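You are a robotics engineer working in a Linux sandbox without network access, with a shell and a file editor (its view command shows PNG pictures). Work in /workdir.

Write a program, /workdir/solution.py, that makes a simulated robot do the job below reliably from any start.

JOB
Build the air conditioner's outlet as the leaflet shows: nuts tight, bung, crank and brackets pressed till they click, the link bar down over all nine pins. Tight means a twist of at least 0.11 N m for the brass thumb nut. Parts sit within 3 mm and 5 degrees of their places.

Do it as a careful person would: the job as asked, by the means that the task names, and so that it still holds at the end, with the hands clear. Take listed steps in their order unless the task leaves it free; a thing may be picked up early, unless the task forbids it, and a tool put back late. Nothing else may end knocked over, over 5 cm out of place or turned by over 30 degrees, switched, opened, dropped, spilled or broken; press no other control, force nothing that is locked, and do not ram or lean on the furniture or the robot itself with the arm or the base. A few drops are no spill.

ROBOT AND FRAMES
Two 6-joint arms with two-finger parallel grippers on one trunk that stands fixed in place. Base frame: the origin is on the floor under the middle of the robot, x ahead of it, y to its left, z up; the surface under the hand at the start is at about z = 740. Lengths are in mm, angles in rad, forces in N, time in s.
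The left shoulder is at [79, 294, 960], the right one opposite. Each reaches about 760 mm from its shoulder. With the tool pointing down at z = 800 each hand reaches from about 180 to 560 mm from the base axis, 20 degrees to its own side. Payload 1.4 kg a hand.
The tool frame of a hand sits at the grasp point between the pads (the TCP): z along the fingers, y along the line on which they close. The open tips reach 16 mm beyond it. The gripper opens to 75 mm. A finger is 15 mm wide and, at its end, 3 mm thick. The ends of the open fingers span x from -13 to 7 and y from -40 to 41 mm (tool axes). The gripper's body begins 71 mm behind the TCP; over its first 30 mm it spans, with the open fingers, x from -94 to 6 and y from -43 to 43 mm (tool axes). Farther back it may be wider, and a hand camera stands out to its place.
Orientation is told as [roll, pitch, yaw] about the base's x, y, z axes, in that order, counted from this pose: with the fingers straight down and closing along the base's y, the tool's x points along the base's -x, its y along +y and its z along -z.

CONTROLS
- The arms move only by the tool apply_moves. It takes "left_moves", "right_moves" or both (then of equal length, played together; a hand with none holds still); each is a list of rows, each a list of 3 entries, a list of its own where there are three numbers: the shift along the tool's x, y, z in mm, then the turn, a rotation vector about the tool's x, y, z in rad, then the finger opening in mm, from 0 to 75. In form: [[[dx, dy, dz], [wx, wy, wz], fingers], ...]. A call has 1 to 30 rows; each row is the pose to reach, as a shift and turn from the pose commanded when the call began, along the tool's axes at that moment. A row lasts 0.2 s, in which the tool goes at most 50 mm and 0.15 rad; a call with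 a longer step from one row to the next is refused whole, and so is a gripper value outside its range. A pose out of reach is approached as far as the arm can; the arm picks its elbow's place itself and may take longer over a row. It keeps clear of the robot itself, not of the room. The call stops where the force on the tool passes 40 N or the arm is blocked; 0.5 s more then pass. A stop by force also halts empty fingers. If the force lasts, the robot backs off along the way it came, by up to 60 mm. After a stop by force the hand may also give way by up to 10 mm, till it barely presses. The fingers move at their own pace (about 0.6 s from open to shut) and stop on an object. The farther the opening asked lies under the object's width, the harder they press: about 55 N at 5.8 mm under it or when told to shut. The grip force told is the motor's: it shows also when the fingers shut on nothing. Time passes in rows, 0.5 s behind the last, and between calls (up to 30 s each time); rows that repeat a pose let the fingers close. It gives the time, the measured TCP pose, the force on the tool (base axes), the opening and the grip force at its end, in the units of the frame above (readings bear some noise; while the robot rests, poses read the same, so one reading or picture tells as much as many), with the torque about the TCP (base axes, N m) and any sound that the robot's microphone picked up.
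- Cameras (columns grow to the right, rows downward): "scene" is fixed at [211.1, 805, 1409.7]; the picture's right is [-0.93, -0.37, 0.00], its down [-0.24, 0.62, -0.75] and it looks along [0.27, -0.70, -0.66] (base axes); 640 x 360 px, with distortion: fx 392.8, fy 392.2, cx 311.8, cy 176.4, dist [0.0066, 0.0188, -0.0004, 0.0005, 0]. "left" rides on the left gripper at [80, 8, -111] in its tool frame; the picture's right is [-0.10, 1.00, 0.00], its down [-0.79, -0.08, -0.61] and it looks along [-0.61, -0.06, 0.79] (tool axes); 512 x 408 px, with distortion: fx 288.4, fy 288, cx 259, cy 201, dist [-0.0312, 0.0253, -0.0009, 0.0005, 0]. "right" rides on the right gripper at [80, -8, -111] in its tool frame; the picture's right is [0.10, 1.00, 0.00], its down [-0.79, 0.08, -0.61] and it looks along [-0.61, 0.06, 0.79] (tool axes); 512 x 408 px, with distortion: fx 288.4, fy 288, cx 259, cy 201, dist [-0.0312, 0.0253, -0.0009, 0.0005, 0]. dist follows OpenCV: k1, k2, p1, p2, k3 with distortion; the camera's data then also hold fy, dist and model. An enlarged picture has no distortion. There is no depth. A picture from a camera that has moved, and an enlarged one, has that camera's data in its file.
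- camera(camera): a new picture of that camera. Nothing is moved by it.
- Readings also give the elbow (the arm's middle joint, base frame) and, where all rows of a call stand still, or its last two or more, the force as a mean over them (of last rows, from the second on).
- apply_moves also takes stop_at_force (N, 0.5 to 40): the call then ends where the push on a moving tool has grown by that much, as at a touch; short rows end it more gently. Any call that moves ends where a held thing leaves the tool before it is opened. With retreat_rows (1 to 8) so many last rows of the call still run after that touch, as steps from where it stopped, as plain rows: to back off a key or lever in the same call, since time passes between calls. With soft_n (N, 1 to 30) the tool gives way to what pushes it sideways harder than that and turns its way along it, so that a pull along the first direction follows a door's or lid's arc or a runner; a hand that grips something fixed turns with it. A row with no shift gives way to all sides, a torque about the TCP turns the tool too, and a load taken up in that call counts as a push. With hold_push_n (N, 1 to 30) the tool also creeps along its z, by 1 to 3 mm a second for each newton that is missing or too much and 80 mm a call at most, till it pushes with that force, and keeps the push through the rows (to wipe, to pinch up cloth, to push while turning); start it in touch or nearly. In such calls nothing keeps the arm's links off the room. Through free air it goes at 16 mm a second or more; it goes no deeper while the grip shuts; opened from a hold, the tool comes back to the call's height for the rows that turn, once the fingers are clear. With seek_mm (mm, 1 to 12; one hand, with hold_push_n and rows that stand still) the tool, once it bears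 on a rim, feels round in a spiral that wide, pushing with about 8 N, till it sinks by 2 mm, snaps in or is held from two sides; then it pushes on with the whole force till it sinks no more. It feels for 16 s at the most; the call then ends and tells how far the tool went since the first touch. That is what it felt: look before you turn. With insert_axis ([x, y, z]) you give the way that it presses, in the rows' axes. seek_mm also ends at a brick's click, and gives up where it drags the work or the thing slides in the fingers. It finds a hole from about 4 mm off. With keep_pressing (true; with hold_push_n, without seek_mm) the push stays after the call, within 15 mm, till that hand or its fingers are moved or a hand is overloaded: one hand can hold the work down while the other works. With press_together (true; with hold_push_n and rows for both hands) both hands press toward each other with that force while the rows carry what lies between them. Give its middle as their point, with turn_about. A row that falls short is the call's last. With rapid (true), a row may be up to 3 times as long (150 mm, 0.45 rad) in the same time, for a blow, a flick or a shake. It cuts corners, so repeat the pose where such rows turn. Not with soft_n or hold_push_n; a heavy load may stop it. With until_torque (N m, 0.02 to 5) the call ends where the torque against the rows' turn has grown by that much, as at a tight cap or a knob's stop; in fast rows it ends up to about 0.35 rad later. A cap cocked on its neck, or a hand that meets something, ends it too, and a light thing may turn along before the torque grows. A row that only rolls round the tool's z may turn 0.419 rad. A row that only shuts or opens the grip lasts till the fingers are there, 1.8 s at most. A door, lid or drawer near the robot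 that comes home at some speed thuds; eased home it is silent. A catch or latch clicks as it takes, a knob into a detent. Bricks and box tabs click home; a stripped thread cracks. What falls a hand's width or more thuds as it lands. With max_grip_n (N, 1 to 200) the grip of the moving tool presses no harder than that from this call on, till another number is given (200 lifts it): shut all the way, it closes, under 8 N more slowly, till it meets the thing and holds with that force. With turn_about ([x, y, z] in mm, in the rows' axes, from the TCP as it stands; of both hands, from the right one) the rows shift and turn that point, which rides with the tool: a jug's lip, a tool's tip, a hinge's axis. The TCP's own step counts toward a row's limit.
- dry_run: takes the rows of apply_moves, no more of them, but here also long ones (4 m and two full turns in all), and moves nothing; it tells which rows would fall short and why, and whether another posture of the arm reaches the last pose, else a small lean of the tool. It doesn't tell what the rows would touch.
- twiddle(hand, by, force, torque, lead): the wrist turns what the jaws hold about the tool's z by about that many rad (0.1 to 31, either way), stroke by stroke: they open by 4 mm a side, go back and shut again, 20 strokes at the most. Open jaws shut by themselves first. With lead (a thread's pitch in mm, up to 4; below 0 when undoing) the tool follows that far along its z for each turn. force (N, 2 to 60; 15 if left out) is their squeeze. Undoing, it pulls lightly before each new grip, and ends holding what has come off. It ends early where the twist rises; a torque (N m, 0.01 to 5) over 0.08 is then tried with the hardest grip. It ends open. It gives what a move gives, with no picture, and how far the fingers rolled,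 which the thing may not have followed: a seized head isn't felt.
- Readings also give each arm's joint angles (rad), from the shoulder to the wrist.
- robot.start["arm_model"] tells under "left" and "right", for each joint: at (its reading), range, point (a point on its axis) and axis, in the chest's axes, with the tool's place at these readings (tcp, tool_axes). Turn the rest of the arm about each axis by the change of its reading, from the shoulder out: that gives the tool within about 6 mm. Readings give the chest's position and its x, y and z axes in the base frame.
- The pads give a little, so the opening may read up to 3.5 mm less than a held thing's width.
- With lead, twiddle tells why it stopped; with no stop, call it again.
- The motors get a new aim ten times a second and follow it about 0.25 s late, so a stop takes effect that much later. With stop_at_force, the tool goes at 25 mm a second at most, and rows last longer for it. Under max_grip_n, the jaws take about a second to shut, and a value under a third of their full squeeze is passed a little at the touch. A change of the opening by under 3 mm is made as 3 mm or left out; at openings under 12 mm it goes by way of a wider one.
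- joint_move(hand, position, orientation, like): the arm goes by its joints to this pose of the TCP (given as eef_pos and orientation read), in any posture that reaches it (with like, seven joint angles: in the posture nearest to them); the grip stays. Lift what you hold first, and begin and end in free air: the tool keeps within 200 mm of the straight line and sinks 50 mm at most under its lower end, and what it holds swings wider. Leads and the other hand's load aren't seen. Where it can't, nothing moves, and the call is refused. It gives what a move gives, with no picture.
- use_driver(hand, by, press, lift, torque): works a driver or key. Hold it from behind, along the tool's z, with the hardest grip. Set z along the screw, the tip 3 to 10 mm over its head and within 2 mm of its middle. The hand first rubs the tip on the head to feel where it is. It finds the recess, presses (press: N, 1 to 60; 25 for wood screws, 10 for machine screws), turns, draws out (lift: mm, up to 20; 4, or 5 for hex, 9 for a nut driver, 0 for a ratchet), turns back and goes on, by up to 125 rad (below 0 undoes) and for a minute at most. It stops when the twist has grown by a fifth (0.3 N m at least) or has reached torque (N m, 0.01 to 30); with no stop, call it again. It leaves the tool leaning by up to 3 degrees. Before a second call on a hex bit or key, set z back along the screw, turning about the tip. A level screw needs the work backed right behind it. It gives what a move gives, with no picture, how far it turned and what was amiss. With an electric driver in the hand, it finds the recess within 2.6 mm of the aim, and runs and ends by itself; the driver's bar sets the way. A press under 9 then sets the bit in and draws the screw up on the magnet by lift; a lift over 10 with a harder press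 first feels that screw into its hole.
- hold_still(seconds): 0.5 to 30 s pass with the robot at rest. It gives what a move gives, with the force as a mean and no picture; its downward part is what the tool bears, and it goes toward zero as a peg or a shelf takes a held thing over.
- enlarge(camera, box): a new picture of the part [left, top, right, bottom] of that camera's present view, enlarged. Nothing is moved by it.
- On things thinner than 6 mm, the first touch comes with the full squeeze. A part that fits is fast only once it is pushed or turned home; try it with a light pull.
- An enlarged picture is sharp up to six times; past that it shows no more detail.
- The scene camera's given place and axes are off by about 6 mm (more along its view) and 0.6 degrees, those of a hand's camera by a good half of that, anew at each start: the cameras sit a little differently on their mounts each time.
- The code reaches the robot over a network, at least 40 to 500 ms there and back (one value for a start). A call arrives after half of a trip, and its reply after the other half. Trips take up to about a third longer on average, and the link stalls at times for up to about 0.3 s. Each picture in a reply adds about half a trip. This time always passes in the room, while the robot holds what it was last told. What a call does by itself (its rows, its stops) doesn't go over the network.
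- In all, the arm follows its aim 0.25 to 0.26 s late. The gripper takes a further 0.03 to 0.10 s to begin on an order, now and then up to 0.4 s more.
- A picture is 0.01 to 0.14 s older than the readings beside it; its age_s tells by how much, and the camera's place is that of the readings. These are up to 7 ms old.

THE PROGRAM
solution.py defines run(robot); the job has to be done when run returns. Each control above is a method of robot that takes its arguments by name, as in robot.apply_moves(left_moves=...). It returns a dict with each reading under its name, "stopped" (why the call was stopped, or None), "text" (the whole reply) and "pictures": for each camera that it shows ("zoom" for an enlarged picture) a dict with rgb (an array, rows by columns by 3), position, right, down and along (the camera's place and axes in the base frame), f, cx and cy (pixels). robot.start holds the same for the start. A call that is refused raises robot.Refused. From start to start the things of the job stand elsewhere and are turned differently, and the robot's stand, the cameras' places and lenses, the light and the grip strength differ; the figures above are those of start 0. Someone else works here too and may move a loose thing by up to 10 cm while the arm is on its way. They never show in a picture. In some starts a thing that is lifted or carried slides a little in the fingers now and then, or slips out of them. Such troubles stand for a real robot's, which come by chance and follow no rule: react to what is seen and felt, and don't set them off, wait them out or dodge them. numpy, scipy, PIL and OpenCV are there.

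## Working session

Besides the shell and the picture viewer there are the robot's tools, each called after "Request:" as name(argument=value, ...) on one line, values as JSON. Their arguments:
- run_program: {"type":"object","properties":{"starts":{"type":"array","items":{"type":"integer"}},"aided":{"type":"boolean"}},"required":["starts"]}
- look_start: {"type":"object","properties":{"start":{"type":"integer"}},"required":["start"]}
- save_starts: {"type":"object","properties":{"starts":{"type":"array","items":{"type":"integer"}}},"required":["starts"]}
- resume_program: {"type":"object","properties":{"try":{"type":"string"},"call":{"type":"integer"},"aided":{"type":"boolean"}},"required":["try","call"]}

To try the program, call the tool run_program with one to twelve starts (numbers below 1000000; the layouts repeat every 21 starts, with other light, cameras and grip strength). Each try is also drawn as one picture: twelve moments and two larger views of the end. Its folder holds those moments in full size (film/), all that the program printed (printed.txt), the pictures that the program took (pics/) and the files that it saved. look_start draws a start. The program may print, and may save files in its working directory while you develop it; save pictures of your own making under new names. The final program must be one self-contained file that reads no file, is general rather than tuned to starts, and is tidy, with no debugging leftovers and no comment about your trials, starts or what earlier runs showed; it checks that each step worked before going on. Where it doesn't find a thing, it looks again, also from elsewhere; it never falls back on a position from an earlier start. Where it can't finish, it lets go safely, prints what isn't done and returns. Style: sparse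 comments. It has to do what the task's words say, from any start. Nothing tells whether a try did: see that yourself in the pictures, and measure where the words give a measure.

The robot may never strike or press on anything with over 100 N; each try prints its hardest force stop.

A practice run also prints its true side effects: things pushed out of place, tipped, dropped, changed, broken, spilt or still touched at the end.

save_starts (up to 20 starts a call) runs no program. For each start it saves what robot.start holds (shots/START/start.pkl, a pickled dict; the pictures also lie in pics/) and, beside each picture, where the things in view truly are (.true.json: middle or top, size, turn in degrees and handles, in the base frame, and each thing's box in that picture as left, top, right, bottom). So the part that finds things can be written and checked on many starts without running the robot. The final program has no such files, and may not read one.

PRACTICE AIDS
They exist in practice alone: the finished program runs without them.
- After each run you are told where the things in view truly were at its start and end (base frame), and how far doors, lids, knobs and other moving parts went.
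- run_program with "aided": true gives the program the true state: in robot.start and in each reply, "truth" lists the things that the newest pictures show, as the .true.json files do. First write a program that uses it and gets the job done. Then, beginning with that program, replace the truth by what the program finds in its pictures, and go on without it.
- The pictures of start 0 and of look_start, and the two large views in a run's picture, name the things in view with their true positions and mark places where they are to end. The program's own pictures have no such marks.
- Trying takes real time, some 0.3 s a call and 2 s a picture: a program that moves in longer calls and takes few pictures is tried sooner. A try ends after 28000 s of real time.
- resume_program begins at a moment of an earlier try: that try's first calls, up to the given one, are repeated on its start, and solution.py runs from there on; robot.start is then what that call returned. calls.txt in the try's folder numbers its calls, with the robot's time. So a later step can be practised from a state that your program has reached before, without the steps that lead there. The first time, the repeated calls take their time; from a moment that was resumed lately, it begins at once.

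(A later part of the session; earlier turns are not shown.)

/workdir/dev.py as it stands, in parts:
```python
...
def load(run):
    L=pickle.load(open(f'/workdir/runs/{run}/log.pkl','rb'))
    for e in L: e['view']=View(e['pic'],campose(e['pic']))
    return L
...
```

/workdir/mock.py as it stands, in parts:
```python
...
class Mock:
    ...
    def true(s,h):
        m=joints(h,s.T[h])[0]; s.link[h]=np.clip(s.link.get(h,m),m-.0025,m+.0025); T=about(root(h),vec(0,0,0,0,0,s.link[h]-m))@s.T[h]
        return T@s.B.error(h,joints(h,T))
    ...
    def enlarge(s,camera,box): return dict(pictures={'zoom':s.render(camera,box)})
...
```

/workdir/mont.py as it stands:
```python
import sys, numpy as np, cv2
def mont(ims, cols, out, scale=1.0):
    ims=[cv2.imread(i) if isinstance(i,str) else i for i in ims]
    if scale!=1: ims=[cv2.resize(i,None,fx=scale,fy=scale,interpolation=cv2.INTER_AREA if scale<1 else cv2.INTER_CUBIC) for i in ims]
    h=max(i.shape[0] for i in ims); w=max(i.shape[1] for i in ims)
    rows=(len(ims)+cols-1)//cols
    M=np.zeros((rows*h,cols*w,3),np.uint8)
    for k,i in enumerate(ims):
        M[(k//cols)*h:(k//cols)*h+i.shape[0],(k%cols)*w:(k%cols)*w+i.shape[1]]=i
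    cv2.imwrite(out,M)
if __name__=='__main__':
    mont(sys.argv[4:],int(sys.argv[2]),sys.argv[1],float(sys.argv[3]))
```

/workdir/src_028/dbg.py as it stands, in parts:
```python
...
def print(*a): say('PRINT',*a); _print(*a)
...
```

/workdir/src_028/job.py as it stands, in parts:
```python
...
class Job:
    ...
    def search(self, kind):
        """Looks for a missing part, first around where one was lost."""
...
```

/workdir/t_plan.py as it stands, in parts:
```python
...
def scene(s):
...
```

```bash
cd /workdir; R=runs/028_start74; python mont.py v/a.jpg 3 1.0 $R/v318.jpg $R/v319.jpg $R/v320.jpg $R/v321.jpg $R/v322.jpg $R/v323.jpg; for s in 63 64 66 67 69 70 71 72; do echo == $s; awk '/FIT link/{f=1} /FITTED link/{f=0} f' runs/028_start$s/out.txt | grep "carry\| at \|measure" | sed 's/  */ /g' | cut -c1-120; done
```

```text
== 63
1886 c957 carry link bar left w14.0 cost4.1 from [304.7 103.3 772.6] y-94 t15 to [546.4 95. 814.7] y-91 t15 base
1909 c971 at [-1.6 -0.3 34.3] [ 0.6 0.3 -0.4] F [ 2.8 -1.4 0.2]
1913 c973 at [ 0.3 0.4 15.5] [ 0.2 -0.2 0.1] F [ 1.2 -0.8 0.7]
1917 c975 at [0.1 0.1 3.5] [ 0.3 -0.1 -0. ] F [-0.5 -0.2 0.8]
1923 c980 measure link bar [-12.6 30.5 62.3] [ 0.5 0.1 -0.2] ray [ 1. 0.1 10. ] base [517.4 49.6] -90.6
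== 64
1587 c836 carry link bar left w14.0 cost3.2 from [278.9 142.5 773.5] y92 t1 to [504.5 143.2 814.7] y90 t0 base
1605 c850 at [ 0.3 0.8 37.7] [0. 0.1 0.5] F [0.3 0.4 0.4]
1608 c852 at [ 0.3 0.1 15.2] [-0.1 0.2 -0. ] F [0.5 0.7 0.8]
1611 c854 at [-0.9 0.5 4.4] [-0.1 0.2 -0. ] F [0.1 1.3 1. ]
1617 c859 measure link bar [-14.6 29.8 62.8] [ 0.1 -0.1 -0.2] ray [-5.7 -0.1 8.2] base [474.7 97.8] -90.2
== 66
1862 c1044 carry link bar right w14.0 cost5.8 from [354.1 -99.8 771.1] y-91 t35 to [583. -91.1 813.3] y-105 t35 base
1880 c1058 at [-3.6 -1.7 34.7] [-0.3 0.5 0.3] F [ 8.1 2.1 -0.8]
1884 c1060 at [-1. -0.4 15.1] [-0.1 0.3 0.2] F [-4.2 -1. -0.1]
1887 c1062 at [-0.8 0.2 3.9] [-0.1 0.3 0.2] F [-2.7 -1.2 -1.1]
1892 c1067 measure link bar [-13. 29.9 61.4] [-0.2 -0.3 -0. ] ray [8.9 0. 4.6] base [566.6 -42.9] -105.1
== 67
1756 c924 carry link bar right w14.0 cost3.5 from [332.5 -46.5 772.6] y-89 t10 to [ 478.6 -117.2 814.5] y88 t10 base
1779 c938 at [-0.5 0.1 35.4] [-0.1 -0.2 -0. ] F [-1.3 -1.1 0.2]
1783 c940 at [-0.2 0. 13.4] [-0.1 0.1 0.1] F [-2.3 -1.1 0.1]
1786 c942 at [0.4 0.2 4.4] [ 0.2 -0.1 -0.1] F [-0.1 -0.7 0.4]
1791 c947 measure link bar [-12.5 30.1 62. ] [-0.6 -0.1 0. ] ray [ 1.6 -0.1 9.9] base [510.8 -72.6] 88.5
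== 69
1650 c880 carry link bar right w14.0 cost4.6 from [289.8 -33. 773.6] y-88 t25 to [535.6 -59.2 814.1] y-89 t25 base
1669 c895 at [-1.9 -2.2 37.5] [-0.1 0. -0.3] F [-4.1 -1.9 -1.6]
1672 c897 at [ 0.2 -0.3 14.2] [ 0. -0.1 0.2] F [-5.6 -2.2 0.1]
1676 c899 at [-1.4 -1.2 2.8] [-0.5 0. 0. ] F [-1. -0.5 1.3]
1681 c904 measure link bar [-12.4 30.2 62.2] [-0. -0. 0.] ray [ 8.2 -0.1 5.7] base [507.8 -19.3] -89.5
== 70
1847 c971 carry link bar right w14.0 cost7.9 from [ 361.5 -109.4 770.3] y-87 t45 to [574.2 -88.9 812.2] y-90 t45 base
1868 c985 at [-1.3 -1.5 36. ] [-0.1 0.4 -0.1] F [3.2 0.9 0.5]
1872 c987 at [-1. -0.1 13.5] [-0.1 0.4 0.2] F [ 3.1 0. -0.6]
1875 c989 at [ 0.5 -0.5 3.8] [-0.2 -0.1 0.2] F [-3. 0.3 -0.2]
1881 c994 measure link bar [-12.5 30.1 61.5] [-0.3 -0.2 0.2] ray [ 9.4 -0. 3.4] base [546.2 -45.9] -90.6
== 71
1795 c881 carry link bar left w14.0 cost3.3 from [263.1 81.9 774.1] y91 t5 to [503.6 78.7 814.7] y88 t5 base
1815 c895 at [ 0.5 -0.3 36.5] [-0.1 -0.2 0.6] F [-4.7 2.9 -0.6]
1819 c897 at [ 0.2 0.1 15.7] [ 0.1 -0.1 0.2] F [-0.4 -0.8 0.5]
1822 c899 at [-0.3 0.4 3. ] [0.1 0. 0.2] F [-3.8 2.5 -0.6]
1829 c904 measure link bar [-13.5 29.8 62.5] [-0.2 0.1 0.1] ray [-6.2 -0.1 7.8] base [472.5 34.3] -92.7
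== 72
1651 c825 carry link bar left w14.0 cost3.7 from [287. 99.6 772.9] y88 t15 to [540.7 156.6 814.6] y89 t15 base
1671 c839 at [ 1.6 -0.6 37.1] [ 0.2 -0.1 0.1] F [-4.6 0.6 -0.9]
1674 c841 at [-0.8 1.2 11.9] [ 0.3 -0. -0.1] F [ 4.1 -1.8 0.2]
1678 c843 at [0.9 1.1 3.4] [ 0.4 -0.3 0. ] F [-0.4 -0.9 0.6]
1684 c848 measure link bar [-14.4 30.9 62.2] [0.2 0.1 0.1] ray [-7.1 0. 7. ] base [509.9 111.2] -91.4
```

View /workdir/v/a.jpg

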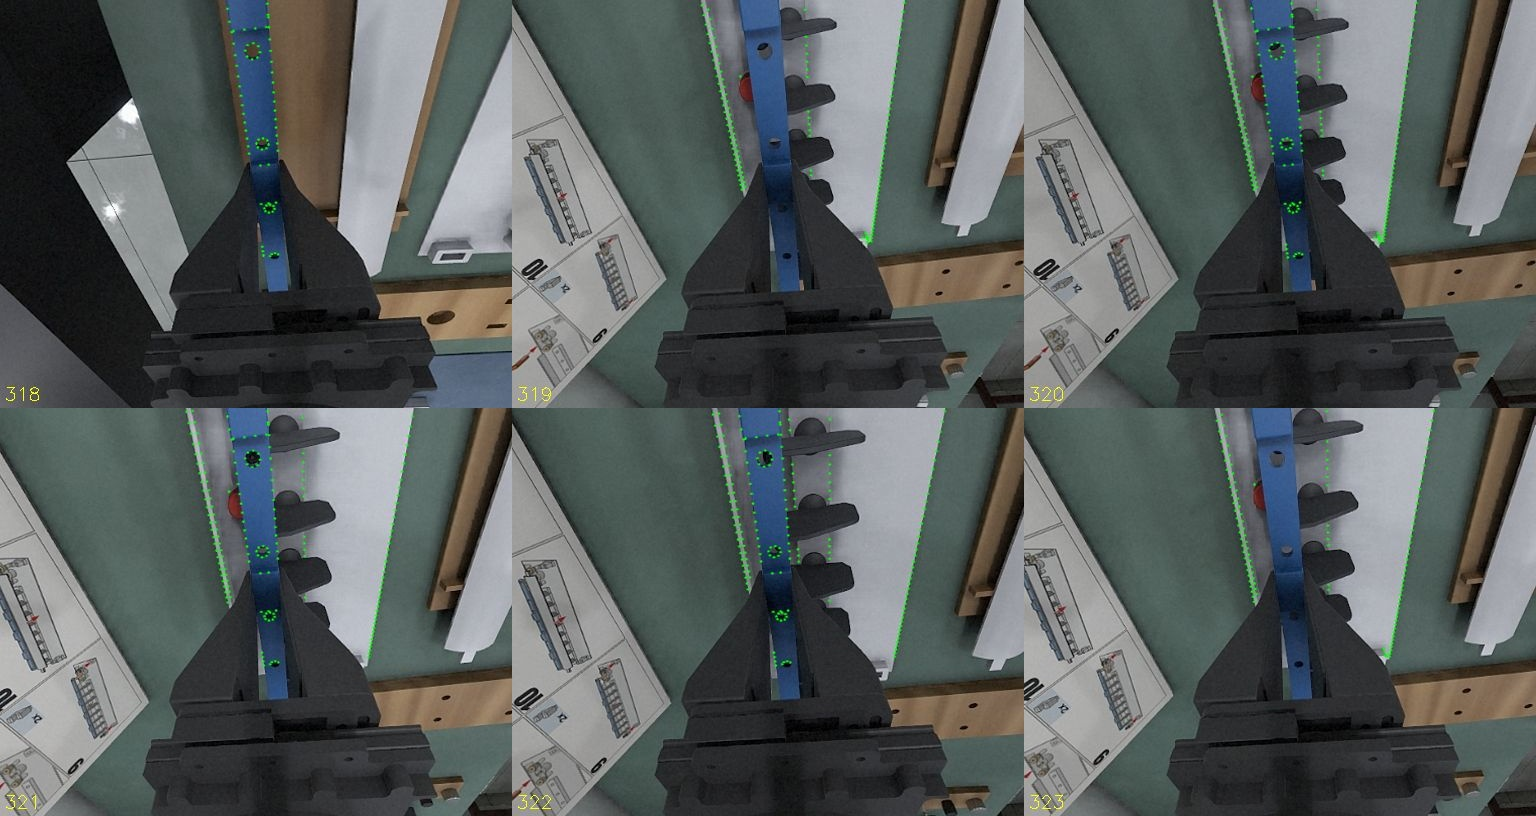

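```bash
cd /workdir; for s in 63 64 65 66 67 68 69 70 71 72 73 74; do python - <<E
import json,glob
s=$s
t=[t for f in glob.glob(f'shots/{s%21}/pics/*scene.true.json')+glob.glob(f'shots/{s%21}/*scene*.true.json') for t in (lambda j: j if isinstance(j,list) else j.get('things',j))(json.load(open(f))) if 'link' in t['name']]
print(s,[(x.get('centre') or x.get('middle'),x.get('yaw')) for x in t][:1],end=' ')
E
grep "thing link" runs/028_start$s/out.txt | head -1 | sed 's/  */ /g'; done; sed -n '/^def fit/,$p' src/see.py
```

```text
63 [([306.0, 65.0, 763.0], -94.0)]  96 c51 thing link bar [302.8 70.4 758.9] y-94 t1 w0.88
64 [([283.0, 106.0, 763.0], -88.0)]  87 c51 thing link bar [281.5 111.4 758.6] y-88 t1 w0.85
65 [([446.0, 32.0, 763.0], -99.0)]  100 c51 thing link bar [444.5 23.6 759. ] y-100 t2 w0.76
66 [([366.0, -50.0, 763.0], -90.0)]  81 c51 thing link bar [363.4 -50.1 759.7] y-90 t2 w0.86
67 [([343.0, -79.0, 763.0], -85.0)]  84 c51 thing link bar [343.8 -81.6 758.8] y-86 t0 w0.83
68 [([252.0, 29.0, 763.0], -88.0)]  98 c51 thing link bar [248.9 31. 759.7] y-88 t0 w0.75
69 [([289.0, 17.0, 763.0], -89.0)]  81 c51 thing link bar [289.6 16.8 761.7] y-88 t0 w0.80
70 [([366.0, -50.0, 763.0], -90.0)]  87 c51 thing link bar [367.6 -51.7 759.1] y-90 t0 w0.85
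71 [([266.0, 50.0, 763.0], -90.0)]  98 c51 thing link bar [264. 51.1 759.8] y-90 t2 w0.89
72 [([287.0, 71.0, 763.0], -92.0)]  91 c51 thing link bar [286.3 68.2 759.9] y-92 t1 w0.85
73 [([271.0, -48.0, 763.0], -88.0)]  100 c51 thing link bar [271.3 -47.2 759.7] y-88 t0 w0.88
74 [([265.0, 35.0, 763.0], -89.0)]  92 c51 thing link bar [265. 18. 758.7] y91 t0 w0.78
def fit(shape, views, T0, sigma, pivot=None, reaches=(12, 8, 5, 3, 2), outline=False, dark=0,
        screens=(), start=None, away=None, floor=-1e9):
    """Refines T0 on the pictures' edges, or on a patch's outline; sigma is how far it may be off, in the pivot's axes."""
    P = np.eye(4) if pivot is None else pivot
    sigma = np.asarray(sigma, float)
    prior = np.diag(1 / (sigma * vec(1, 1, 1, DEG, DEG, DEG)) ** 2) if sigma.ndim == 1 else np.linalg.inv(sigma)
    T, H, score, amount = (T0 if start is None else start), prior, 0.0, 0.0
    pts = apply(inv(P), shape.points)
    for reach in reaches:
        found = []
        for view in views:
            k, uv, n, length, contour = edge_points(shape, view, T, outline, screens)
            if len(k):
                if away is None:
                    d, g = edge_search(view.img, uv, n, reach, np.where(shape.rim[k], 1 if dark <= 0 else -1, dark * contour))
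                else:
                    n, d, g = outline_search(away, silhouette(shape.solids, view, T), uv, n)
                    g *= apply(T, shape.points[k])[:, 2] > floor
                found.append((view, k, uv + d[:, None] * n, n, np.minimum(length / 6, 1), g, contour | shape.rim[k]))
        if not found:
            return Fit(T, np.linalg.inv(prior), 0.0, 0.0)
        for spread in (0.6 * reach, 0.4 * reach, 0.25 * reach):
            H, b = prior.copy(), -prior @ log(inv(T0 @ P) @ T @ P)
            agree = amount = 0.0
            for view, k, target, n, share, g, sure in found:
                C = inv(view.T) @ T @ P
                X = apply(C, pts[k])
                r = ((target - view.pixels(X)) * n).sum(1)
                a = n * view.f / X[:, 2:]
                a = np.column_stack([a, -(a * X[:, :2]).sum(1) / X[:, 2]]) @ C[:3, :3]
                J = np.column_stack([a, np.cross(pts[k], a)])
                w = share * g * g / (g * g + 9) / (1 + (r / spread) ** 2) ** 2 / max(spread, 0.7) ** 2
                H += J.T @ (J * w[:, None])
                b += J.T @ (w * r)
                agree += (share * sure * (np.abs(r) < 1.5) * (g > 1.5)).sum()
                amount += (share * sure).sum()
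            T = T @ P @ exp(np.linalg.solve(H, b)) @ inv(P)
            score = agree / max(amount, 1e-6)
    return Fit(T, np.linalg.inv(H), score, amount)


def slides(view, uv, n, weight, spread, blur):
    """The shifts in the picture at which these edges find most of their like."""
    far = int(min(3.5 * math.sqrt(np.linalg.eigvalsh(spread)[1]), 200))
    grain = np.pad(cv2.GaussianBlur(view.grain(), (0, 0), blur), ((far, far), (far, far), (0, 0)))
    corner = np.round(uv).astype(int)
    angle = np.column_stack([n[:, 0] ** 2 - n[:, 1] ** 2, 2 * n[:, 0] * n[:, 1]])
    lo = corner.min(0)
    stencil = np.zeros(tuple(np.ptp(corner, axis=0)[::-1] + 1) + (2,), np.float32)
    np.add.at(stencil, tuple((corner - lo).T[::-1]), angle * (weight / weight.sum())[:, None])
    window = grain[lo[1]:lo[1] + len(stencil) + 2 * far, lo[0]:lo[0] + stencil.shape[1] + 2 * far]
    worth = cv2.matchTemplate(np.ascontiguousarray(window, np.float32), stencil, cv2.TM_CCORR)
    d = np.stack(np.meshgrid(*[np.arange(-far, far + 1.0)] * 2), -1)
    worth *= np.exp(-np.einsum('abi,ij,abj->ab', d, np.linalg.inv(spread), d) / 40).astype(np.float32)
    peaks = np.argwhere((worth == cv2.dilate(worth, disc(4))) & (worth >= 0.6 * worth.max()))
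    return [d[p] for p in sorted(map(tuple, peaks), key=lambda p: -worth[p])[:4]]


def locate(shape, view, T, cov, pivot, tint=None, **how):
    """Like fit, but searches as far as cov allows; tint marks the pixels of the shape's colour."""
    def edges(T):
        return edge_points(shape, view, T, how.get('outline', False), how.get('screens', ()))

    def worth(found):
        share = 1.0
        if tint is not None:
            k, uv, n, length, contour = edges(found.T)
            if contour.any():
                inner = (uv - 2.5 * n)[None, contour]
                share = 0.5 + 0.5 * np.average(sample(tint.astype(np.float32), inner)[0], weights=length[contour] + 1e-6)
        return found.score * found.amount ** 0.3 * share

    best, most = Fit(T, cov, 0.0, 0.0), 0.0
    draws = np.random.default_rng(0).standard_normal((4, 6)) @ np.linalg.cholesky(cov).T
    for draw in [np.zeros(6)] + [s * d for d in draws for s in (1, -1)]:
        guess = T @ pivot @ exp(draw) @ inv(pivot)
        k, uv, n, length, contour = edges(guess)
        if len(k) < 8:
            break
        C = inv(view.T) @ guess @ pivot
        pts = apply(inv(pivot), shape.points[k])
        A = np.stack([(view.pixels(apply(C @ exp(d), pts)) - uv) / d.sum() for d in np.diag(0.01 * MM_DEG)], 2)
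        mean = A.mean(0)
        spread = mean @ cov @ mean.T + np.eye(2)
        rest = math.sqrt(np.einsum('pik,kl,pil->p', A - mean, cov, A - mean).mean())
        reach = min(max(2.0 * rest + 2.5, 4.0), 22.0)
        reaches = [reach] + [r for r in (15, 10, 7, 4.5) if r < 0.8 * reach] + [3, 2]
        shifts = []
        if spread.trace() > 4:
            shifts = slides(view, uv, n, length * np.where(contour | shape.rim[k], 1, 0.4), spread, min(1 + 0.6 * rest, 6))
        for d in shifts + [np.zeros(2)] * all(np.hypot(*d) > 3 for d in shifts):
            start = guess @ pivot @ exp(cov @ mean.T @ np.linalg.solve(spread, d)) @ inv(pivot)
            found = fit(shape, [view], T, cov, pivot, reaches, start=start, **how)
            found.worth = worth(found)
            if found.worth > most:
                best, most = found, found.worth
        if best.score > 0.88 or rest < 3:
            break
    return best
```

```bash
cd /workdir; cat > t_st.py <<'E'
import glob,re,sys
import numpy as np
rows=[]
for f in sorted(glob.glob('runs/02[5-9]_start*/out.txt')+glob.glob('runs/03*_start*/out.txt')):
    L=open(f).read().split('\n'); kind=None; last=None; i=0
    for j,l in enumerate(L):
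        m=re.search(r'FIT (\w+)',l)
        if m: kind=m.group(1)
        if ' misfit' in l: last=(re.findall(r'-?\d+\.?\d*',l.split('misfit')[1]),re.sub(r'\s+',' ',L[j-1].split(' at ')[-1]) if ' at ' in L[j-1] else '')
        if ' carry ' in l: tl=re.findall(r' t(\d+) ',l)[-1]
        if '  ! ' in l and ' misfit' in L[j-1] and kind in sys.argv[1:]:
            k=j; zs=[]; snap=None
            while '  ! ' in L[k]:
                F=re.search(r'F \[(.*?)\]',L[k]).group(1).split(); z=float(re.search(r' z([\d.]+)',L[k]).group(1)); zs.append((float(F[2]),z))
                if 'snap' in L[k] and snap is None: snap=max(a for a,b in zs)
                k+=1
            print(f.split('/')[1][:3],f.split('start')[1][:-8],kind,'t'+tl,last[0],last[1].split('F')[0],'SNAP %.0f'%snap if snap else '--no--','dz%.0f'%(zs[0][1]-min(b for a,b in zs)))
E
python t_st.py bung | cut -c1-110; python t_st.py crank bracket | grep -e "--no--" | cut -c1-110;  python t_st.py crank bracket | grep -c SNAP
```

```text
025 10 bung t0 ['0.6', '4.6'] [ 0.9 -0.5 4.7] [-0. -0.3 -0.4]  --no-- dz14
025 10 bung t0 ['1.6', '4.1'] [-0.6 0.2 4.3] [-0.2 0. -0.1]  SNAP 25 dz13
025 11 bung t10 ['0.4', '5.6'] [-0.3 0.1 5.2] [ 0.1 0.2 -0.1]  SNAP 18 dz9
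025 14 bung t20 ['0.7', '5.6'] [ 0.9 -0.4 4.7] [-0.1 -0. 0. ]  SNAP 17 dz8
025 17 bung t20 ['0.2', '6.8'] [-0.1 -1.7 6. ] [-0.7 -0.3 -0.3]  SNAP 23 dz15
025 19 bung t10 ['0.6', '5.5'] [-0.2 0.5 5.1] [0.3 0.1 0.2]  SNAP 16 dz9
025 20 bung t20 ['0.', '5.8'] [0.8 0.4 4.4] [-0.3 -0.3 0. ]  SNAP 15 dz7
025 3 bung t40 ['1.7', '6.'] [ 1.4 -0.3 5.4] [-0.1 -0.1 0. ]  SNAP 23 dz18
025 4 bung t10 ['0.5', '6.5'] [-0.9 0.2 5.7] [0.1 0.2 0.1]  SNAP 25 dz9
025 7 bung t40 ['2.4', '6.'] [1.6 0.8 5.7] [ 0.1 -0.4 0.2]  SNAP 22 dz16
026 42 bung t20 ['0.6', '6.8'] [-0.5 -0.2 5.4] [-0. 0.2 -0.2]  SNAP 16 dz8
026 44 bung t40 ['1.', '6.4'] [1. 0.3 5.6] [0. 0. 0.1]  SNAP 22 dz18
026 45 bung t30 ['1.9', '5.5'] [ 1.2 -0.2 5.5] [-0. -0.2 0.3]  SNAP 24 dz16
026 46 bung t0 ['0.1', '6.'] [ 0.1 -0.2 5.1] [0.2 0. 0.2]  SNAP 23 dz9
026 47 bung t0 ['1.7', '5.8'] [-0.9 -0.7 4.5] [-0. 0.1 -0.7]  --no-- dz15
026 47 bung t0 ['1.', '4.2'] [-0. -0. 4.] [ 0. -0.1 -0.1]  SNAP 16 dz10
026 49 bung t30 ['2.', '5.5'] [0.2 0.8 4.8] [0. 0. 0.2]  SNAP 17 dz9
026 51 bung t20 ['1.1', '5.7'] [ 1. -0.4 4.7] [ 0.1 -0.1 0.2]  SNAP 25 dz11
026 54 bung t20 ['0.2', '6.2'] [ 0.1 -0.9 5. ] [ 0.2 0.3 -0.1]  SNAP 18 dz8
026 57 bung t20 ['0.6', '6.9'] [-0.6 0.5 5.2] [0.1 0.3 0.2]  SNAP 20 dz11
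026 59 bung t20 ['0.2', '6.7'] [ 0.3 -0.2 5.6] [-0.2 0.1 -0.3]  SNAP 19 dz12
026 62 bung t20 ['0.4', '6.8'] [-0.6 0. 5.6] [-0.2 0.1 -0.1]  SNAP 25 dz12
028 63 bung t20 ['0.8', '7.1'] [-0.1 0.2 5.4] [0.1 0.1 0.1]  SNAP 25 dz13
028 64 bung t0 ['0.1', '6.2'] [0.1 0.4 5.7] [0.1 0. 0.3]  SNAP 21 dz9
028 65 bung t40 ['0.7', '6.3'] [ 0.4 -0.2 5.5] [-0.1 0.1 0.3]  --no-- dz20
028 65 bung t40 ['2.3', '6.4'] [1. 0.7 5.4] [ 0.2 -0.4 0. ]  --no-- dz21
028 65 bung t40 ['0.4', '6.4'] [ 0.3 -0.1 6.2] [0.1 0. 0.1]  --no-- dz21
028 65 bung t40 ['1.1', '6.4'] [0.9 0.3 5.7] [ 0. -0. -0.2]  SNAP 21 dz16
028 66 bung t30 ['1.5', '5.8'] [0.4 0.2 5.5] [ 0. -0. -0.]  SNAP 17 dz10
028 67 bung t0 ['0.5', '5.9'] [ 0.5 -0.1 5.2] [-0.1 -0.1 0.4]  SNAP 18 dz9
028 68 bung t0 ['1.', '5.2'] [-0.3 0.1 4.2] [-0.1 -0.1 -0.5]  SNAP 27 dz15
028 69 bung t20 ['0.1', '6.3'] [ 0.8 -0.8 5.7] [-0.4 -0.3 0.2]  SNAP 23 dz13
028 70 bung t30 ['1.2', '6.3'] [0.3 0.2 5.7] [-0. -0.1 0.3]  SNAP 25 dz14
028 71 bung t30 ['1.7', '6.6'] [0.5 1. 5.6] [ 0.2 0. -0.2]  --no-- dz16
028 71 bung t30 ['0.3', '6.'] [-0. -0.3 5.5] [ 0.1 0.1 -0.1]  SNAP 22 dz14
028 72 bung t20 ['0.7', '6.2'] [ 0.4 -0.2 5.5] [-0.2 -0.2 0.1]  SNAP 21 dz12
028 73 bung t10 ['2.2', '5.2'] [ 1.6 -1.7 4.7] [-0.5 -0.6 -0.5]  --no-- dz21
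028 73 bung t10 ['3.', '3.2'] [-0.2 -0. 4.3] [-0.3 -0.3 -0.1]  --no-- dz18
028 73 bung t10 ['3.', '1.7'] [-0.6 -0.2 3.4] [-0.2 0.1 0.3]  --no-- dz16
028 74 bung t10 ['0.2', '6.3'] [-0.7 -1.4 5.4] [-0.4 0.2 0. ]  SNAP 18 dz9
83
```

```bash
cd /workdir; cat > t_st2.py <<'E'
import re,sys
for r in sys.argv[1:]:
    L=open(f'runs/{r}/out.txt').read().split('FIT bung')[1].split('FIT motor')[0].split('\n'); s=''
    for l in L:
        if '  ! ' in l:
            F=re.search(r'F \[(.*?)\]',l).group(1).split(); z=float(re.search(r' z([\d.]+)',l).group(1))
            if not s: z0=z
            s+=' %.0f/%.0f%s'%(float(F[2]),z0-z,'*'*('snap' in l))
        elif s: print(r,s); s=''
        if 'held bung' in l and max(abs(float(x)) for x in re.search(r'\[(.*?)\]',l).group(1).split())>2.5 or 'carry' in l or 'place w' in l: print('      ',re.sub(r'\s+',' ',l)[:130])
E
python t_st2.py 025_start10 026_start47 028_start65 028_start71 028_start68 028_start70 028_start63 028_start67
```

```text
        124 c54 carry bung right w17.0 cost4.3 from [ 321.6 -440.3 766.1] y180 t0 to [507.3 -18.1 771.1] y-30 t0 base
        139 c64 place w 15.2 53.6
025_start10  4/0 9/1 10/1 14/2 19/3 21/4 24/6 26/8 29/12 33/13 36/14 27/7 18/3 10/1 7/-0 2/-1
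025_start10  4/0 6/2 11/3 14/4 18/6 20/8 24/10 25/13* 13/10 5/8 6/7 4/6
        125 c55 carry bung left w17.0 cost5.5 from [203.8 -93.6 766.1] y180 t0 to [543. 77.3 771.3] y-96 t0 base
        140 c65 place w 15.1 55.8
026_start47  4/0 9/1 11/2 14/3 17/4 22/5 24/7 26/9 28/13 34/14 36/15 26/8 19/4 10/2 5/1 3/0
026_start47  3/0 5/2 9/3 13/5 16/6 16/10* 8/7 6/7 2/6
        271 c111 carry bung right w17.0 cost9.2 from [ 364.6 -405.3 766.3] y-120 t40 to [597.8 17.2 771.5] y179 t40 base
        302 c122 place w 14.8 58.3
028_start65  7/0 10/1 12/2 16/4 18/6 19/8 24/10 24/15 30/18 33/20 36/20 25/14 20/7 13/2 4/-1 2/-2
028_start65  5/0 7/2 10/3 14/4 16/5 18/8 24/10 23/14 27/18 30/19 34/20 36/21 24/17 20/9 15/4 5/-0 1/-1
028_start65  5/0 8/1 10/3 15/4 18/5 18/8 22/10 25/13 28/18 31/20 36/21 24/15 22/8 14/3 5/-1 -1/-4
        461 c221 place w 15.4 58.5
        487 c233 carry bung right w17.0 cost10.0 from [ 364.2 -403.6 766.3] y-120 t40 to [598.9 17.5 771.4] y-166 t40 base
        515 c243 place w 14.6 57.8
028_start65  4/0 8/2 9/3 14/6 17/8 17/11 20/14 21/16* 14/11 8/8 6/6 2/5
        133 c54 carry bung right w17.0 cost7.3 from [566.3 -53.1 767.2] y150 t30 to [506.8 53.7 772.4] y-177 t30 base
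        150 c65 place w 15.0 50.0
028_start71  6/0 9/1 13/2 16/3 18/4 20/6 24/7 25/10 29/14 33/15 36/16 25/10 21/4 13/1 6/-0 1/-2
028_start71  5/0 9/1 12/3 13/4 16/6 18/7 20/10 22/14* 15/10 9/7 2/6
        138 c55 carry bung left w17.0 cost5.4 from [202.1 -93.4 766.1] y180 t0 to [540.9 77.3 771.3] y-96 t0 base
        158 c67 place w 15.1 56.1
028_start68  2/0 6/2 9/3 13/4 16/6 19/7 22/9 25/12 27/15* 16/10 8/8 4/6 3/7
        239 c113 carry bung right w17.0 cost7.3 from [ 446.4 -431.8 767.2] y-105 t30 to [571.7 -24.4 772.3] y-160 t30 base
        257 c124 place w 15.2 60.4
028_start70  5/0 7/1 9/2 12/4 17/5 20/7 20/10 25/14* 14/9 8/6 3/6
        130 c54 carry bung right w17.0 cost9.0 from [ 478.1 -320.6 762. ] y-180 t0 to [488. 4. 766.] y105 t0 table
        164 c65 place w 14.7 54.6
        186 c77 carry bung left w17.0 cost5.4 from [487.7 7.4 771.3] y75 t20 to [553.5 74. 772.5] y-177 t20 base
        213 c89 place w 14.7 54.9
028_start63  6/0 10/2 11/3 13/4 18/6 20/7 20/10 25/13* 16/10 8/7 4/6 2/6
        231 c113 carry bung right w17.0 cost3.4 from [ 270.6 -336. 766. ] y180 t0 to [465.9 -87.2 771.1] y150 t0 base
        249 c126 place w 14.4 56.6
028_start67  3/0 6/1 9/2 13/3 15/4 17/6 18/9* 13/8 8/7 3/7
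```

```bash
cd /workdir; for r in 028_start65 028_start71; do grep "  ! " runs/$r/out.txt | awk 'NR>=1' | grep -n "" | sed 's/  */ /g' | awk '/F \[/' | grep -B8 -A1 -m1 " 3[56]\.[0-9 ]*\] M" | cut -c1-100; done; cat > solution.py <<'E'
import numpy as np, cv2
def run(robot):
    for h in ('left','right'):
        if abs(robot.start[h+'_force'][2])>12:
            r=robot.enlarge(camera=h,box=[176,130,336,258])
            cv2.imwrite('z.png',r['pictures']['zoom']['rgb'][:,:,::-1])
            print([(t['name'],t.get('centre'),t.get('size'),t.get('yaw')) for t in r.get('truth',[]) if 'bung' in t['name'] or 'base' in t['name']])
            print(r['truth'][:1])
    r=robot.enlarge(camera='scene',box=[200,100,440,235])
    cv2.imwrite('s.png',r['pictures']['zoom']['rgb'][:,:,::-1])
E
```

```text
15: 324 c134 ! r F [ 5.3 3.4 12.2] M [-0.19, 0.06, 0.04] z772.9 w 15.5
16: 325 c135 ! r F [ 2.8 2.1 15.7] M [-0.24, 0.1, 0.05] z771.4 w 15.5
17: 326 c136 ! r F [-0.8 -1.9 17.8] M [-0.23, -0.08, -0.03] z769.6 w 15.5
18: 327 c137 ! r F [ 1.5 -0.2 19.3] M [-0.19, 0.01, 0.06] z766.8 w 15.5
19: 328 c138 ! r F [ 4.6 1.3 24.4] M [-0.35, 0.02, 0.01] z765.1 w 15.5
20: 330 c139 ! r F [ 2. -2.2 23.7] M [-0.14, -0.12, 0.0] z759.9 w 15.5
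21: 331 c140 ! r F [ 5.9 0.2 30. ] M [-0.32, -0.03, -0.04] z757.3 w 15.5
22: 332 c141 ! r F [-1.2 -4.6 33.2] M [-0.27, -0.13, 0.02] z755.4 w 15.5
23: 333 c142 ! r F [ 9.1 3.6 35.8] M [-0.41, 0.01, -0.04] z755.0 w 15.5
24: 334 c143 ! r F [ 3.6 0.5 24.9] M [-0.22, 0.08, -0.01] z761.5 w 15.5
3: 208 c97 ! r F [ 1.4 2.1 12.7] M [-0.06, 0.04, 0.01] z775.3 w 15.7
4: 209 c98 ! r F [ 2.7 1.4 16. ] M [-0.12, 0.02, -0.02] z774.1 w 15.7
5: 210 c99 ! r F [-0.7 -0.9 18. ] M [-0.1, -0.06, 0.05] z772.8 w 15.7
6: 211 c100 ! r F [-0.6 -1.7 20.4] M [-0.1, -0.11, 0.05] z770.9 w 15.7
7: 212 c101 ! r F [ 2.4 2.3 23.5] M [-0.22, -0.03, -0.04] z769.6 w 15.7
8: 213 c102 ! r F [ 2.5 2.5 24.8] M [-0.15, -0.1, -0.05] z766.5 w 15.7
9: 214 c103 ! r F [ 1.7 1.9 29.2] M [-0.17, -0.13, -0.03] z763.2 w 15.7
10: 215 c104 ! r F [ 3.7 3.6 32.7] M [-0.2, -0.13, -0.01] z762.0 w 15.7
11: 216 c105 ! r F [ 7.1 4.7 36.2] M [-0.19, -0.1, 0.05] z761.1 w 15.7
12: 217 c106 ! r F [-0.5 -1.7 25.1] M [-0.08, -0.13, 0.04] z766.4 w 15.7
```

Request:
resume_program(try="028_start65", call=142, aided=true)

```text
start 65: the program ran to its end; ended at 334 s after 2 calls; force stops 0; side effects: ao bung is still touched; picture: runs/029_start65/film.png
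truly, at the start (base frame, mm): air outlet base middle [692.0, 9.0, 759.0], turned -88.0 degrees; vane middle [386.0, 426.0, 774.0], turned 165.0 degrees; vane middle [525.0, 424.0, 774.0], turned -178.0 degrees; vane middle [507.0, 312.0, 778.0], turned -90.0 degrees; vane middle [376.0, 169.0, 774.0], turned -1.0 degrees; vane middle [588.0, 457.0, 774.0], turned -145.0 degrees; vane middle [587.0, 268.0, 778.0], turned -90.0 degrees; vane middle [736.0, 374.0, 774.0], turned -29.0 degrees; vane middle [600.0, 390.0, 774.0], turned -94.0 degrees; swing motor middle [371.0, -322.0, 755.0], turned -103.0 degrees; link bar middle [446.0, 32.0, 763.0], turned -99.0 degrees; louvre middle [518.0, 20.0, 763.0], turned -99.0 degrees; drain bung middle [370.0, -388.0, 749.0], turned 72.0 degrees; brass thumb nut middle [711.0, -373.0, 747.0], turned -154.0 degrees; brass thumb nut middle [427.0, -233.0, 747.0], turned 8.0 degrees; louvre bracket middle [753.0, -269.0, 746.0], turned 0.0 degrees
truly, at the end (base frame, mm): air outlet base middle [565.0, 5.0, 759.0], turned -91.0 degrees; vane middle [386.0, 426.0, 774.0], turned 165.0 degrees; vane middle [525.0, 424.0, 774.0], turned -178.0 degrees; vane middle [507.0, 312.0, 778.0], turned -90.0 degrees; vane middle [376.0, 169.0, 774.0], turned -1.0 degrees; vane middle [588.0, 457.0, 774.0], turned -145.0 degrees; vane middle [587.0, 268.0, 778.0], turned -90.0 degrees; vane middle [736.0, 374.0, 774.0], turned -29.0 degrees; vane middle [600.0, 390.0, 774.0], turned -94.0 degrees; swing motor middle [371.0, -322.0, 755.0], turned -103.0 degrees; link bar middle [397.0, 25.0, 763.0], turned -92.0 degrees; louvre middle [469.0, 23.0, 763.0], turned -92.0 degrees; drain bung middle [604.0, 24.0, 761.0], turned 10.0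 degrees; brass thumb nut middle [711.0, -373.0, 747.0], turned -154.0 degrees; brass thumb nut middle [427.0, -233.0, 747.0], turned 8.0 degrees; louvre bracket middle [753.0, -269.0, 746.0], turned 0.0 degrees
[('air outlet base', [565.0, 5.0, 759.0], [410.0, 126.0, 38.0], -91.0), ('drain bung', [604.0, 24.0, 761.0], [17.0, 17.0, 18.0], 10.0)]
[{'name': 'air outlet base', 'centre': [565.0, 5.0, 759.0], 'size': [410.0, 126.0, 38.0], 'yaw': -91.0, 'tilt': 0, 'foot_top_z': [740.0, 778.0]}]
```

Request:
resume_program(try="028_start71", call=105, aided=true)

```text
start 71: the program ran to its end; ended at 217 s after 2 calls; force stops 0; side effects: ao bung is still touched; picture: runs/030_start71/film.png
truly, at the start (base frame, mm): air outlet base middle [472.0, 30.0, 759.0], turned -88.0 degrees; vane middle [272.0, 462.0, 774.0], turned -134.0 degrees; vane middle [217.0, 97.0, 774.0], turned 12.0 degrees; vane middle [582.0, 216.0, 774.0], turned -162.0 degrees; vane middle [342.0, 466.0, 774.0], turned -168.0 degrees; vane middle [604.0, 457.0, 774.0], turned -149.0 degrees; vane middle [535.0, 457.0, 774.0], turned -161.0 degrees; vane middle [215.0, 218.0, 774.0], turned -11.0 degrees; vane middle [610.0, 360.0, 774.0], turned 152.0 degrees; swing motor middle [234.0, -189.0, 755.0], turned 165.0 degrees; link bar middle [266.0, 50.0, 763.0], turned -90.0 degrees; louvre middle [339.0, 50.0, 763.0], turned -90.0 degrees; drain bung middle [570.0, -57.0, 749.0], turned -141.0 degrees; brass thumb nut middle [587.0, -8.0, 747.0], turned -6.0 degrees; brass thumb nut middle [471.0, -210.0, 762.0], turned -104.0 degrees; louvre bracket middle [240.0, -349.0, 746.0], turned 114.0 degrees
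truly, at the end (base frame, mm): air outlet base middle [460.0, 30.0, 759.0], turned -87.0 degrees; vane middle [272.0, 462.0, 774.0], turned -134.0 degrees; vane middle [217.0, 97.0, 774.0], turned 12.0 degrees; vane middle [582.0, 216.0, 774.0], turned -162.0 degrees; vane middle [342.0, 466.0, 774.0], turned -168.0 degrees; vane middle [604.0, 457.0, 774.0], turned -149.0 degrees; vane middle [535.0, 457.0, 774.0], turned -161.0 degrees; vane middle [215.0, 218.0, 774.0], turned -11.0 degrees; vane middle [610.0, 360.0, 774.0], turned 152.0 degrees; swing motor middle [234.0, -189.0, 755.0], turned 165.0 degrees; link bar middle [266.0, 50.0, 763.0], turned -90.0 degrees; louvre middle [339.0, 50.0, 763.0], turned -90.0 degrees; drain bung middle [498.0, 52.0, 761.0], turned -106.0 degrees; brass thumb nut middle [587.0, -8.0, 747.0], turned -6.0 degrees; louvre bracket middle [240.0, -349.0, 746.0], turned 114.0 degrees; louvre bracket middle [222.0, -139.0, 746.0], turned 76.0 degrees
[('air outlet base', [460.0, 30.0, 759.0], [410.0, 126.0, 38.0], -87.0), ('drain bung', [498.0, 52.0, 761.0], [17.0, 17.0, 18.0], -106.0)]
[{'name': 'air outlet base', 'centre': [460.0, 30.0, 759.0], 'size': [410.0, 126.0, 38.0], 'yaw': -87.0, 'tilt': 0, 'foot_top_z': [740.0, 778.0]}]
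```

```bash
cd /workdir; ls runs/029_start65 runs/029_start65/pics | tail -22; grep -o '"name": "drain bung"[^}]*}' -r runs/029_start65 runs/030_start71 | head -4 | cut -c1-300; python - <<'E'
import cv2,numpy as np
ims=[cv2.resize(cv2.imread(f'/workdir/runs/{r}/{n}.png'),(640,480)) for r in ('029_start65','030_start71') for n in 'zs']
cv2.imwrite('/workdir/v/a.jpg',np.vstack([np.hstack(ims[:2]),np.hstack(ims[2:])]))
E
```

```text
runs/029_start65:
calls.txt
film
film.png
pics
printed.txt
s.png
solution.py
z.png

runs/029_start65/pics:
171_zoom.json
171_zoom.png
172_zoom.json
172_zoom.png
```

View /workdir/v/a.jpg

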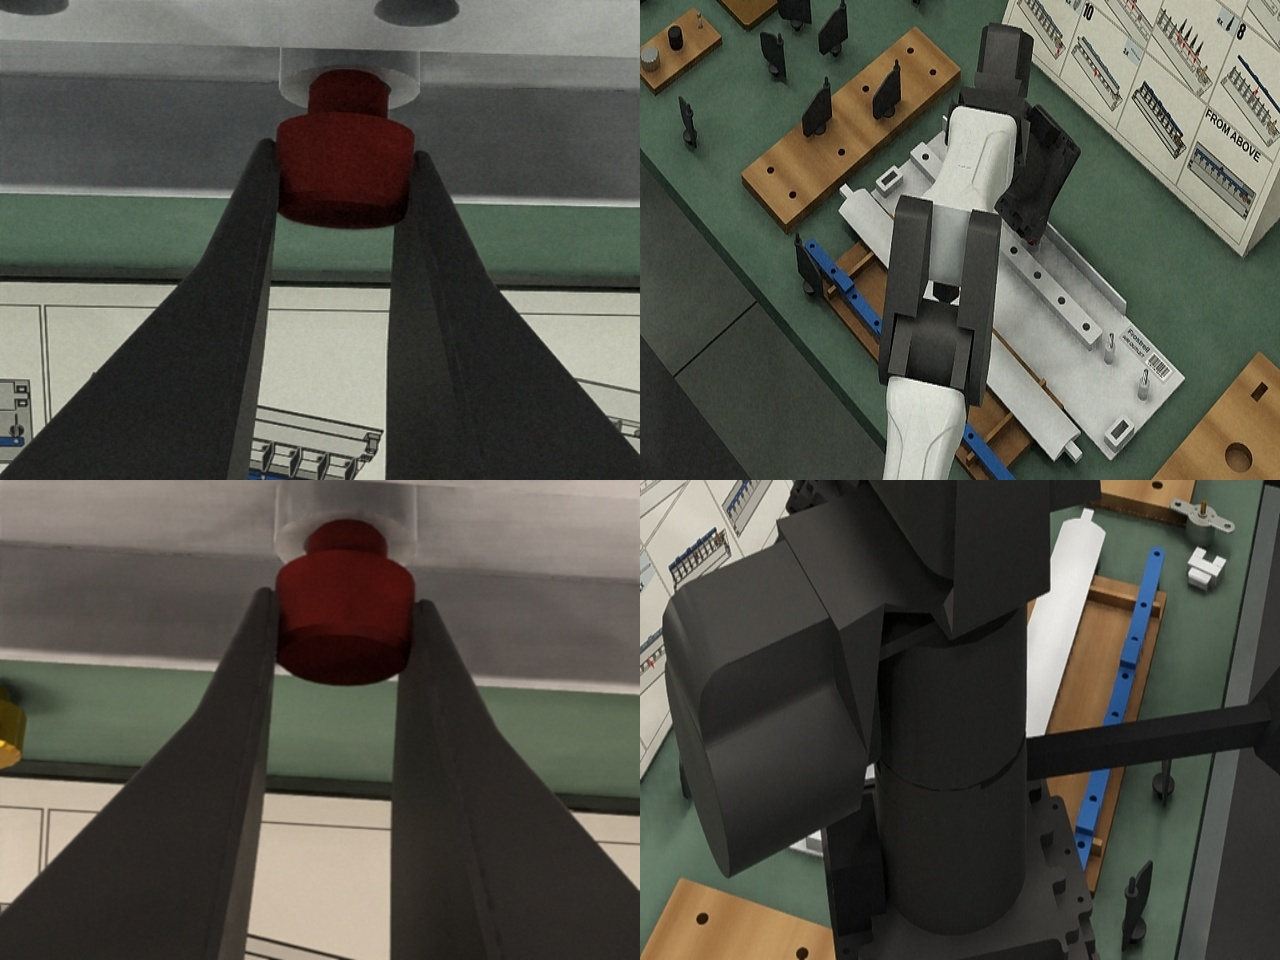

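```bash
cd /workdir; for r in 028_start65 028_start71 025_start10 026_start47; do awk '/FIT bung/{f=1} f' runs/$r/out.txt | grep -B4 -m1 "  ! " | sed 's/  */ /g' | cut -c1-120; done; sed -i 's/if abs(robot.start\[h+._force.\]\[2\])>12:/if robot.start[h+"_opening"]<20:/; s/print(r\[.truth.\]\[:1\])/print([t for t in r["truth"] if "bung" in t["name"]])/; /scene/d; /s.png/d' solution.py; cat solution.py
```

```text
 318 c130 v59 see base 0.95/109 s0 [-0.3 0.2 -0.8 -0.1 -0.1 -0.1] 
 318 c130 v59 held bung 0.99/52 s1 [ 0.4 -0.1 -0.6 -0.1 -0.1 0. ] 
 318 c130 at [ 0.4 -0.2 5.5] [-0.1 0.1 0.3] F [-3.4 -2.9 3.3]
 318 c130 misfit [0.7 6.3]
 322 c132 ! r F [-2.5 -2.6 7. ] M [-0.09, 0.04, 0.01] z775.2 w 15.5
 202 c93 v44 see base 0.97/108 s0 [-1. 0.1 -0.8 -0.1 0.2 -0. ] 
 202 c93 v44 held bung 0.97/46 s0 [ 0.1 -0. -0.2 0. 0.1 0. ] 
 202 c93 at [0.5 1. 5.6] [ 0.2 0. -0.2] F [-0.3 0.3 4.5]
 202 c93 misfit [1.7 6.6]
 206 c95 ! r F [-3.1 -3.4 6. ] M [0.06, 0.02, 0.02] z776.9 w 15.7
 156 c74 v37 see base 0.90/101 s0 [ 0.4 -0.4 -0.2 0.1 -0.3 -0.1] 
 156 c74 v37 held bung 0.98/38 s0 [ 0.3 -0. -0.5 -0.1 -0.2 0.3] 
 156 c74 at [ 0.9 -0.5 4.7] [-0. -0.3 -0.4] F [3.9 2.6 3. ]
 156 c74 misfit [0.6 4.6]
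 159 c76 ! r F [-6.7 -4.7 4.2] M [-0.06, -0.05, 0.0] z774.2 w 15.9
 153 c73 v36 see base 0.92/74 s1 [-0.1 0.8 -1.7 0.2 -0.5 0. ] 
 153 c73 v36 held bung 0.95/39 s1 [ 0.5 0. -0.8 0.1 -0.2 0.5] 
 153 c73 at [-0.9 -0.7 4.5] [-0. 0.1 -0.7] F [ 1.1 -0.3 1.9]
 153 c73 misfit [1.7 5.8]
 156 c75 ! l F [ 7.7 -2.9 4.1] M [0.0, 0.1, 0.01] z775.1 w 15.8
import numpy as np, cv2
def run(robot):
    for h in ('left','right'):
        if robot.start[h+"_opening"]<20:
            r=robot.enlarge(camera=h,box=[176,130,336,258])
            cv2.imwrite('z.png',r['pictures']['zoom']['rgb'][:,:,::-1])
            print([(t['name'],t.get('centre'),t.get('size'),t.get('yaw')) for t in r.get('truth',[]) if 'bung' in t['name'] or 'base' in t['name']])
            print([t for t in r["truth"] if "bung" in t["name"]])
```

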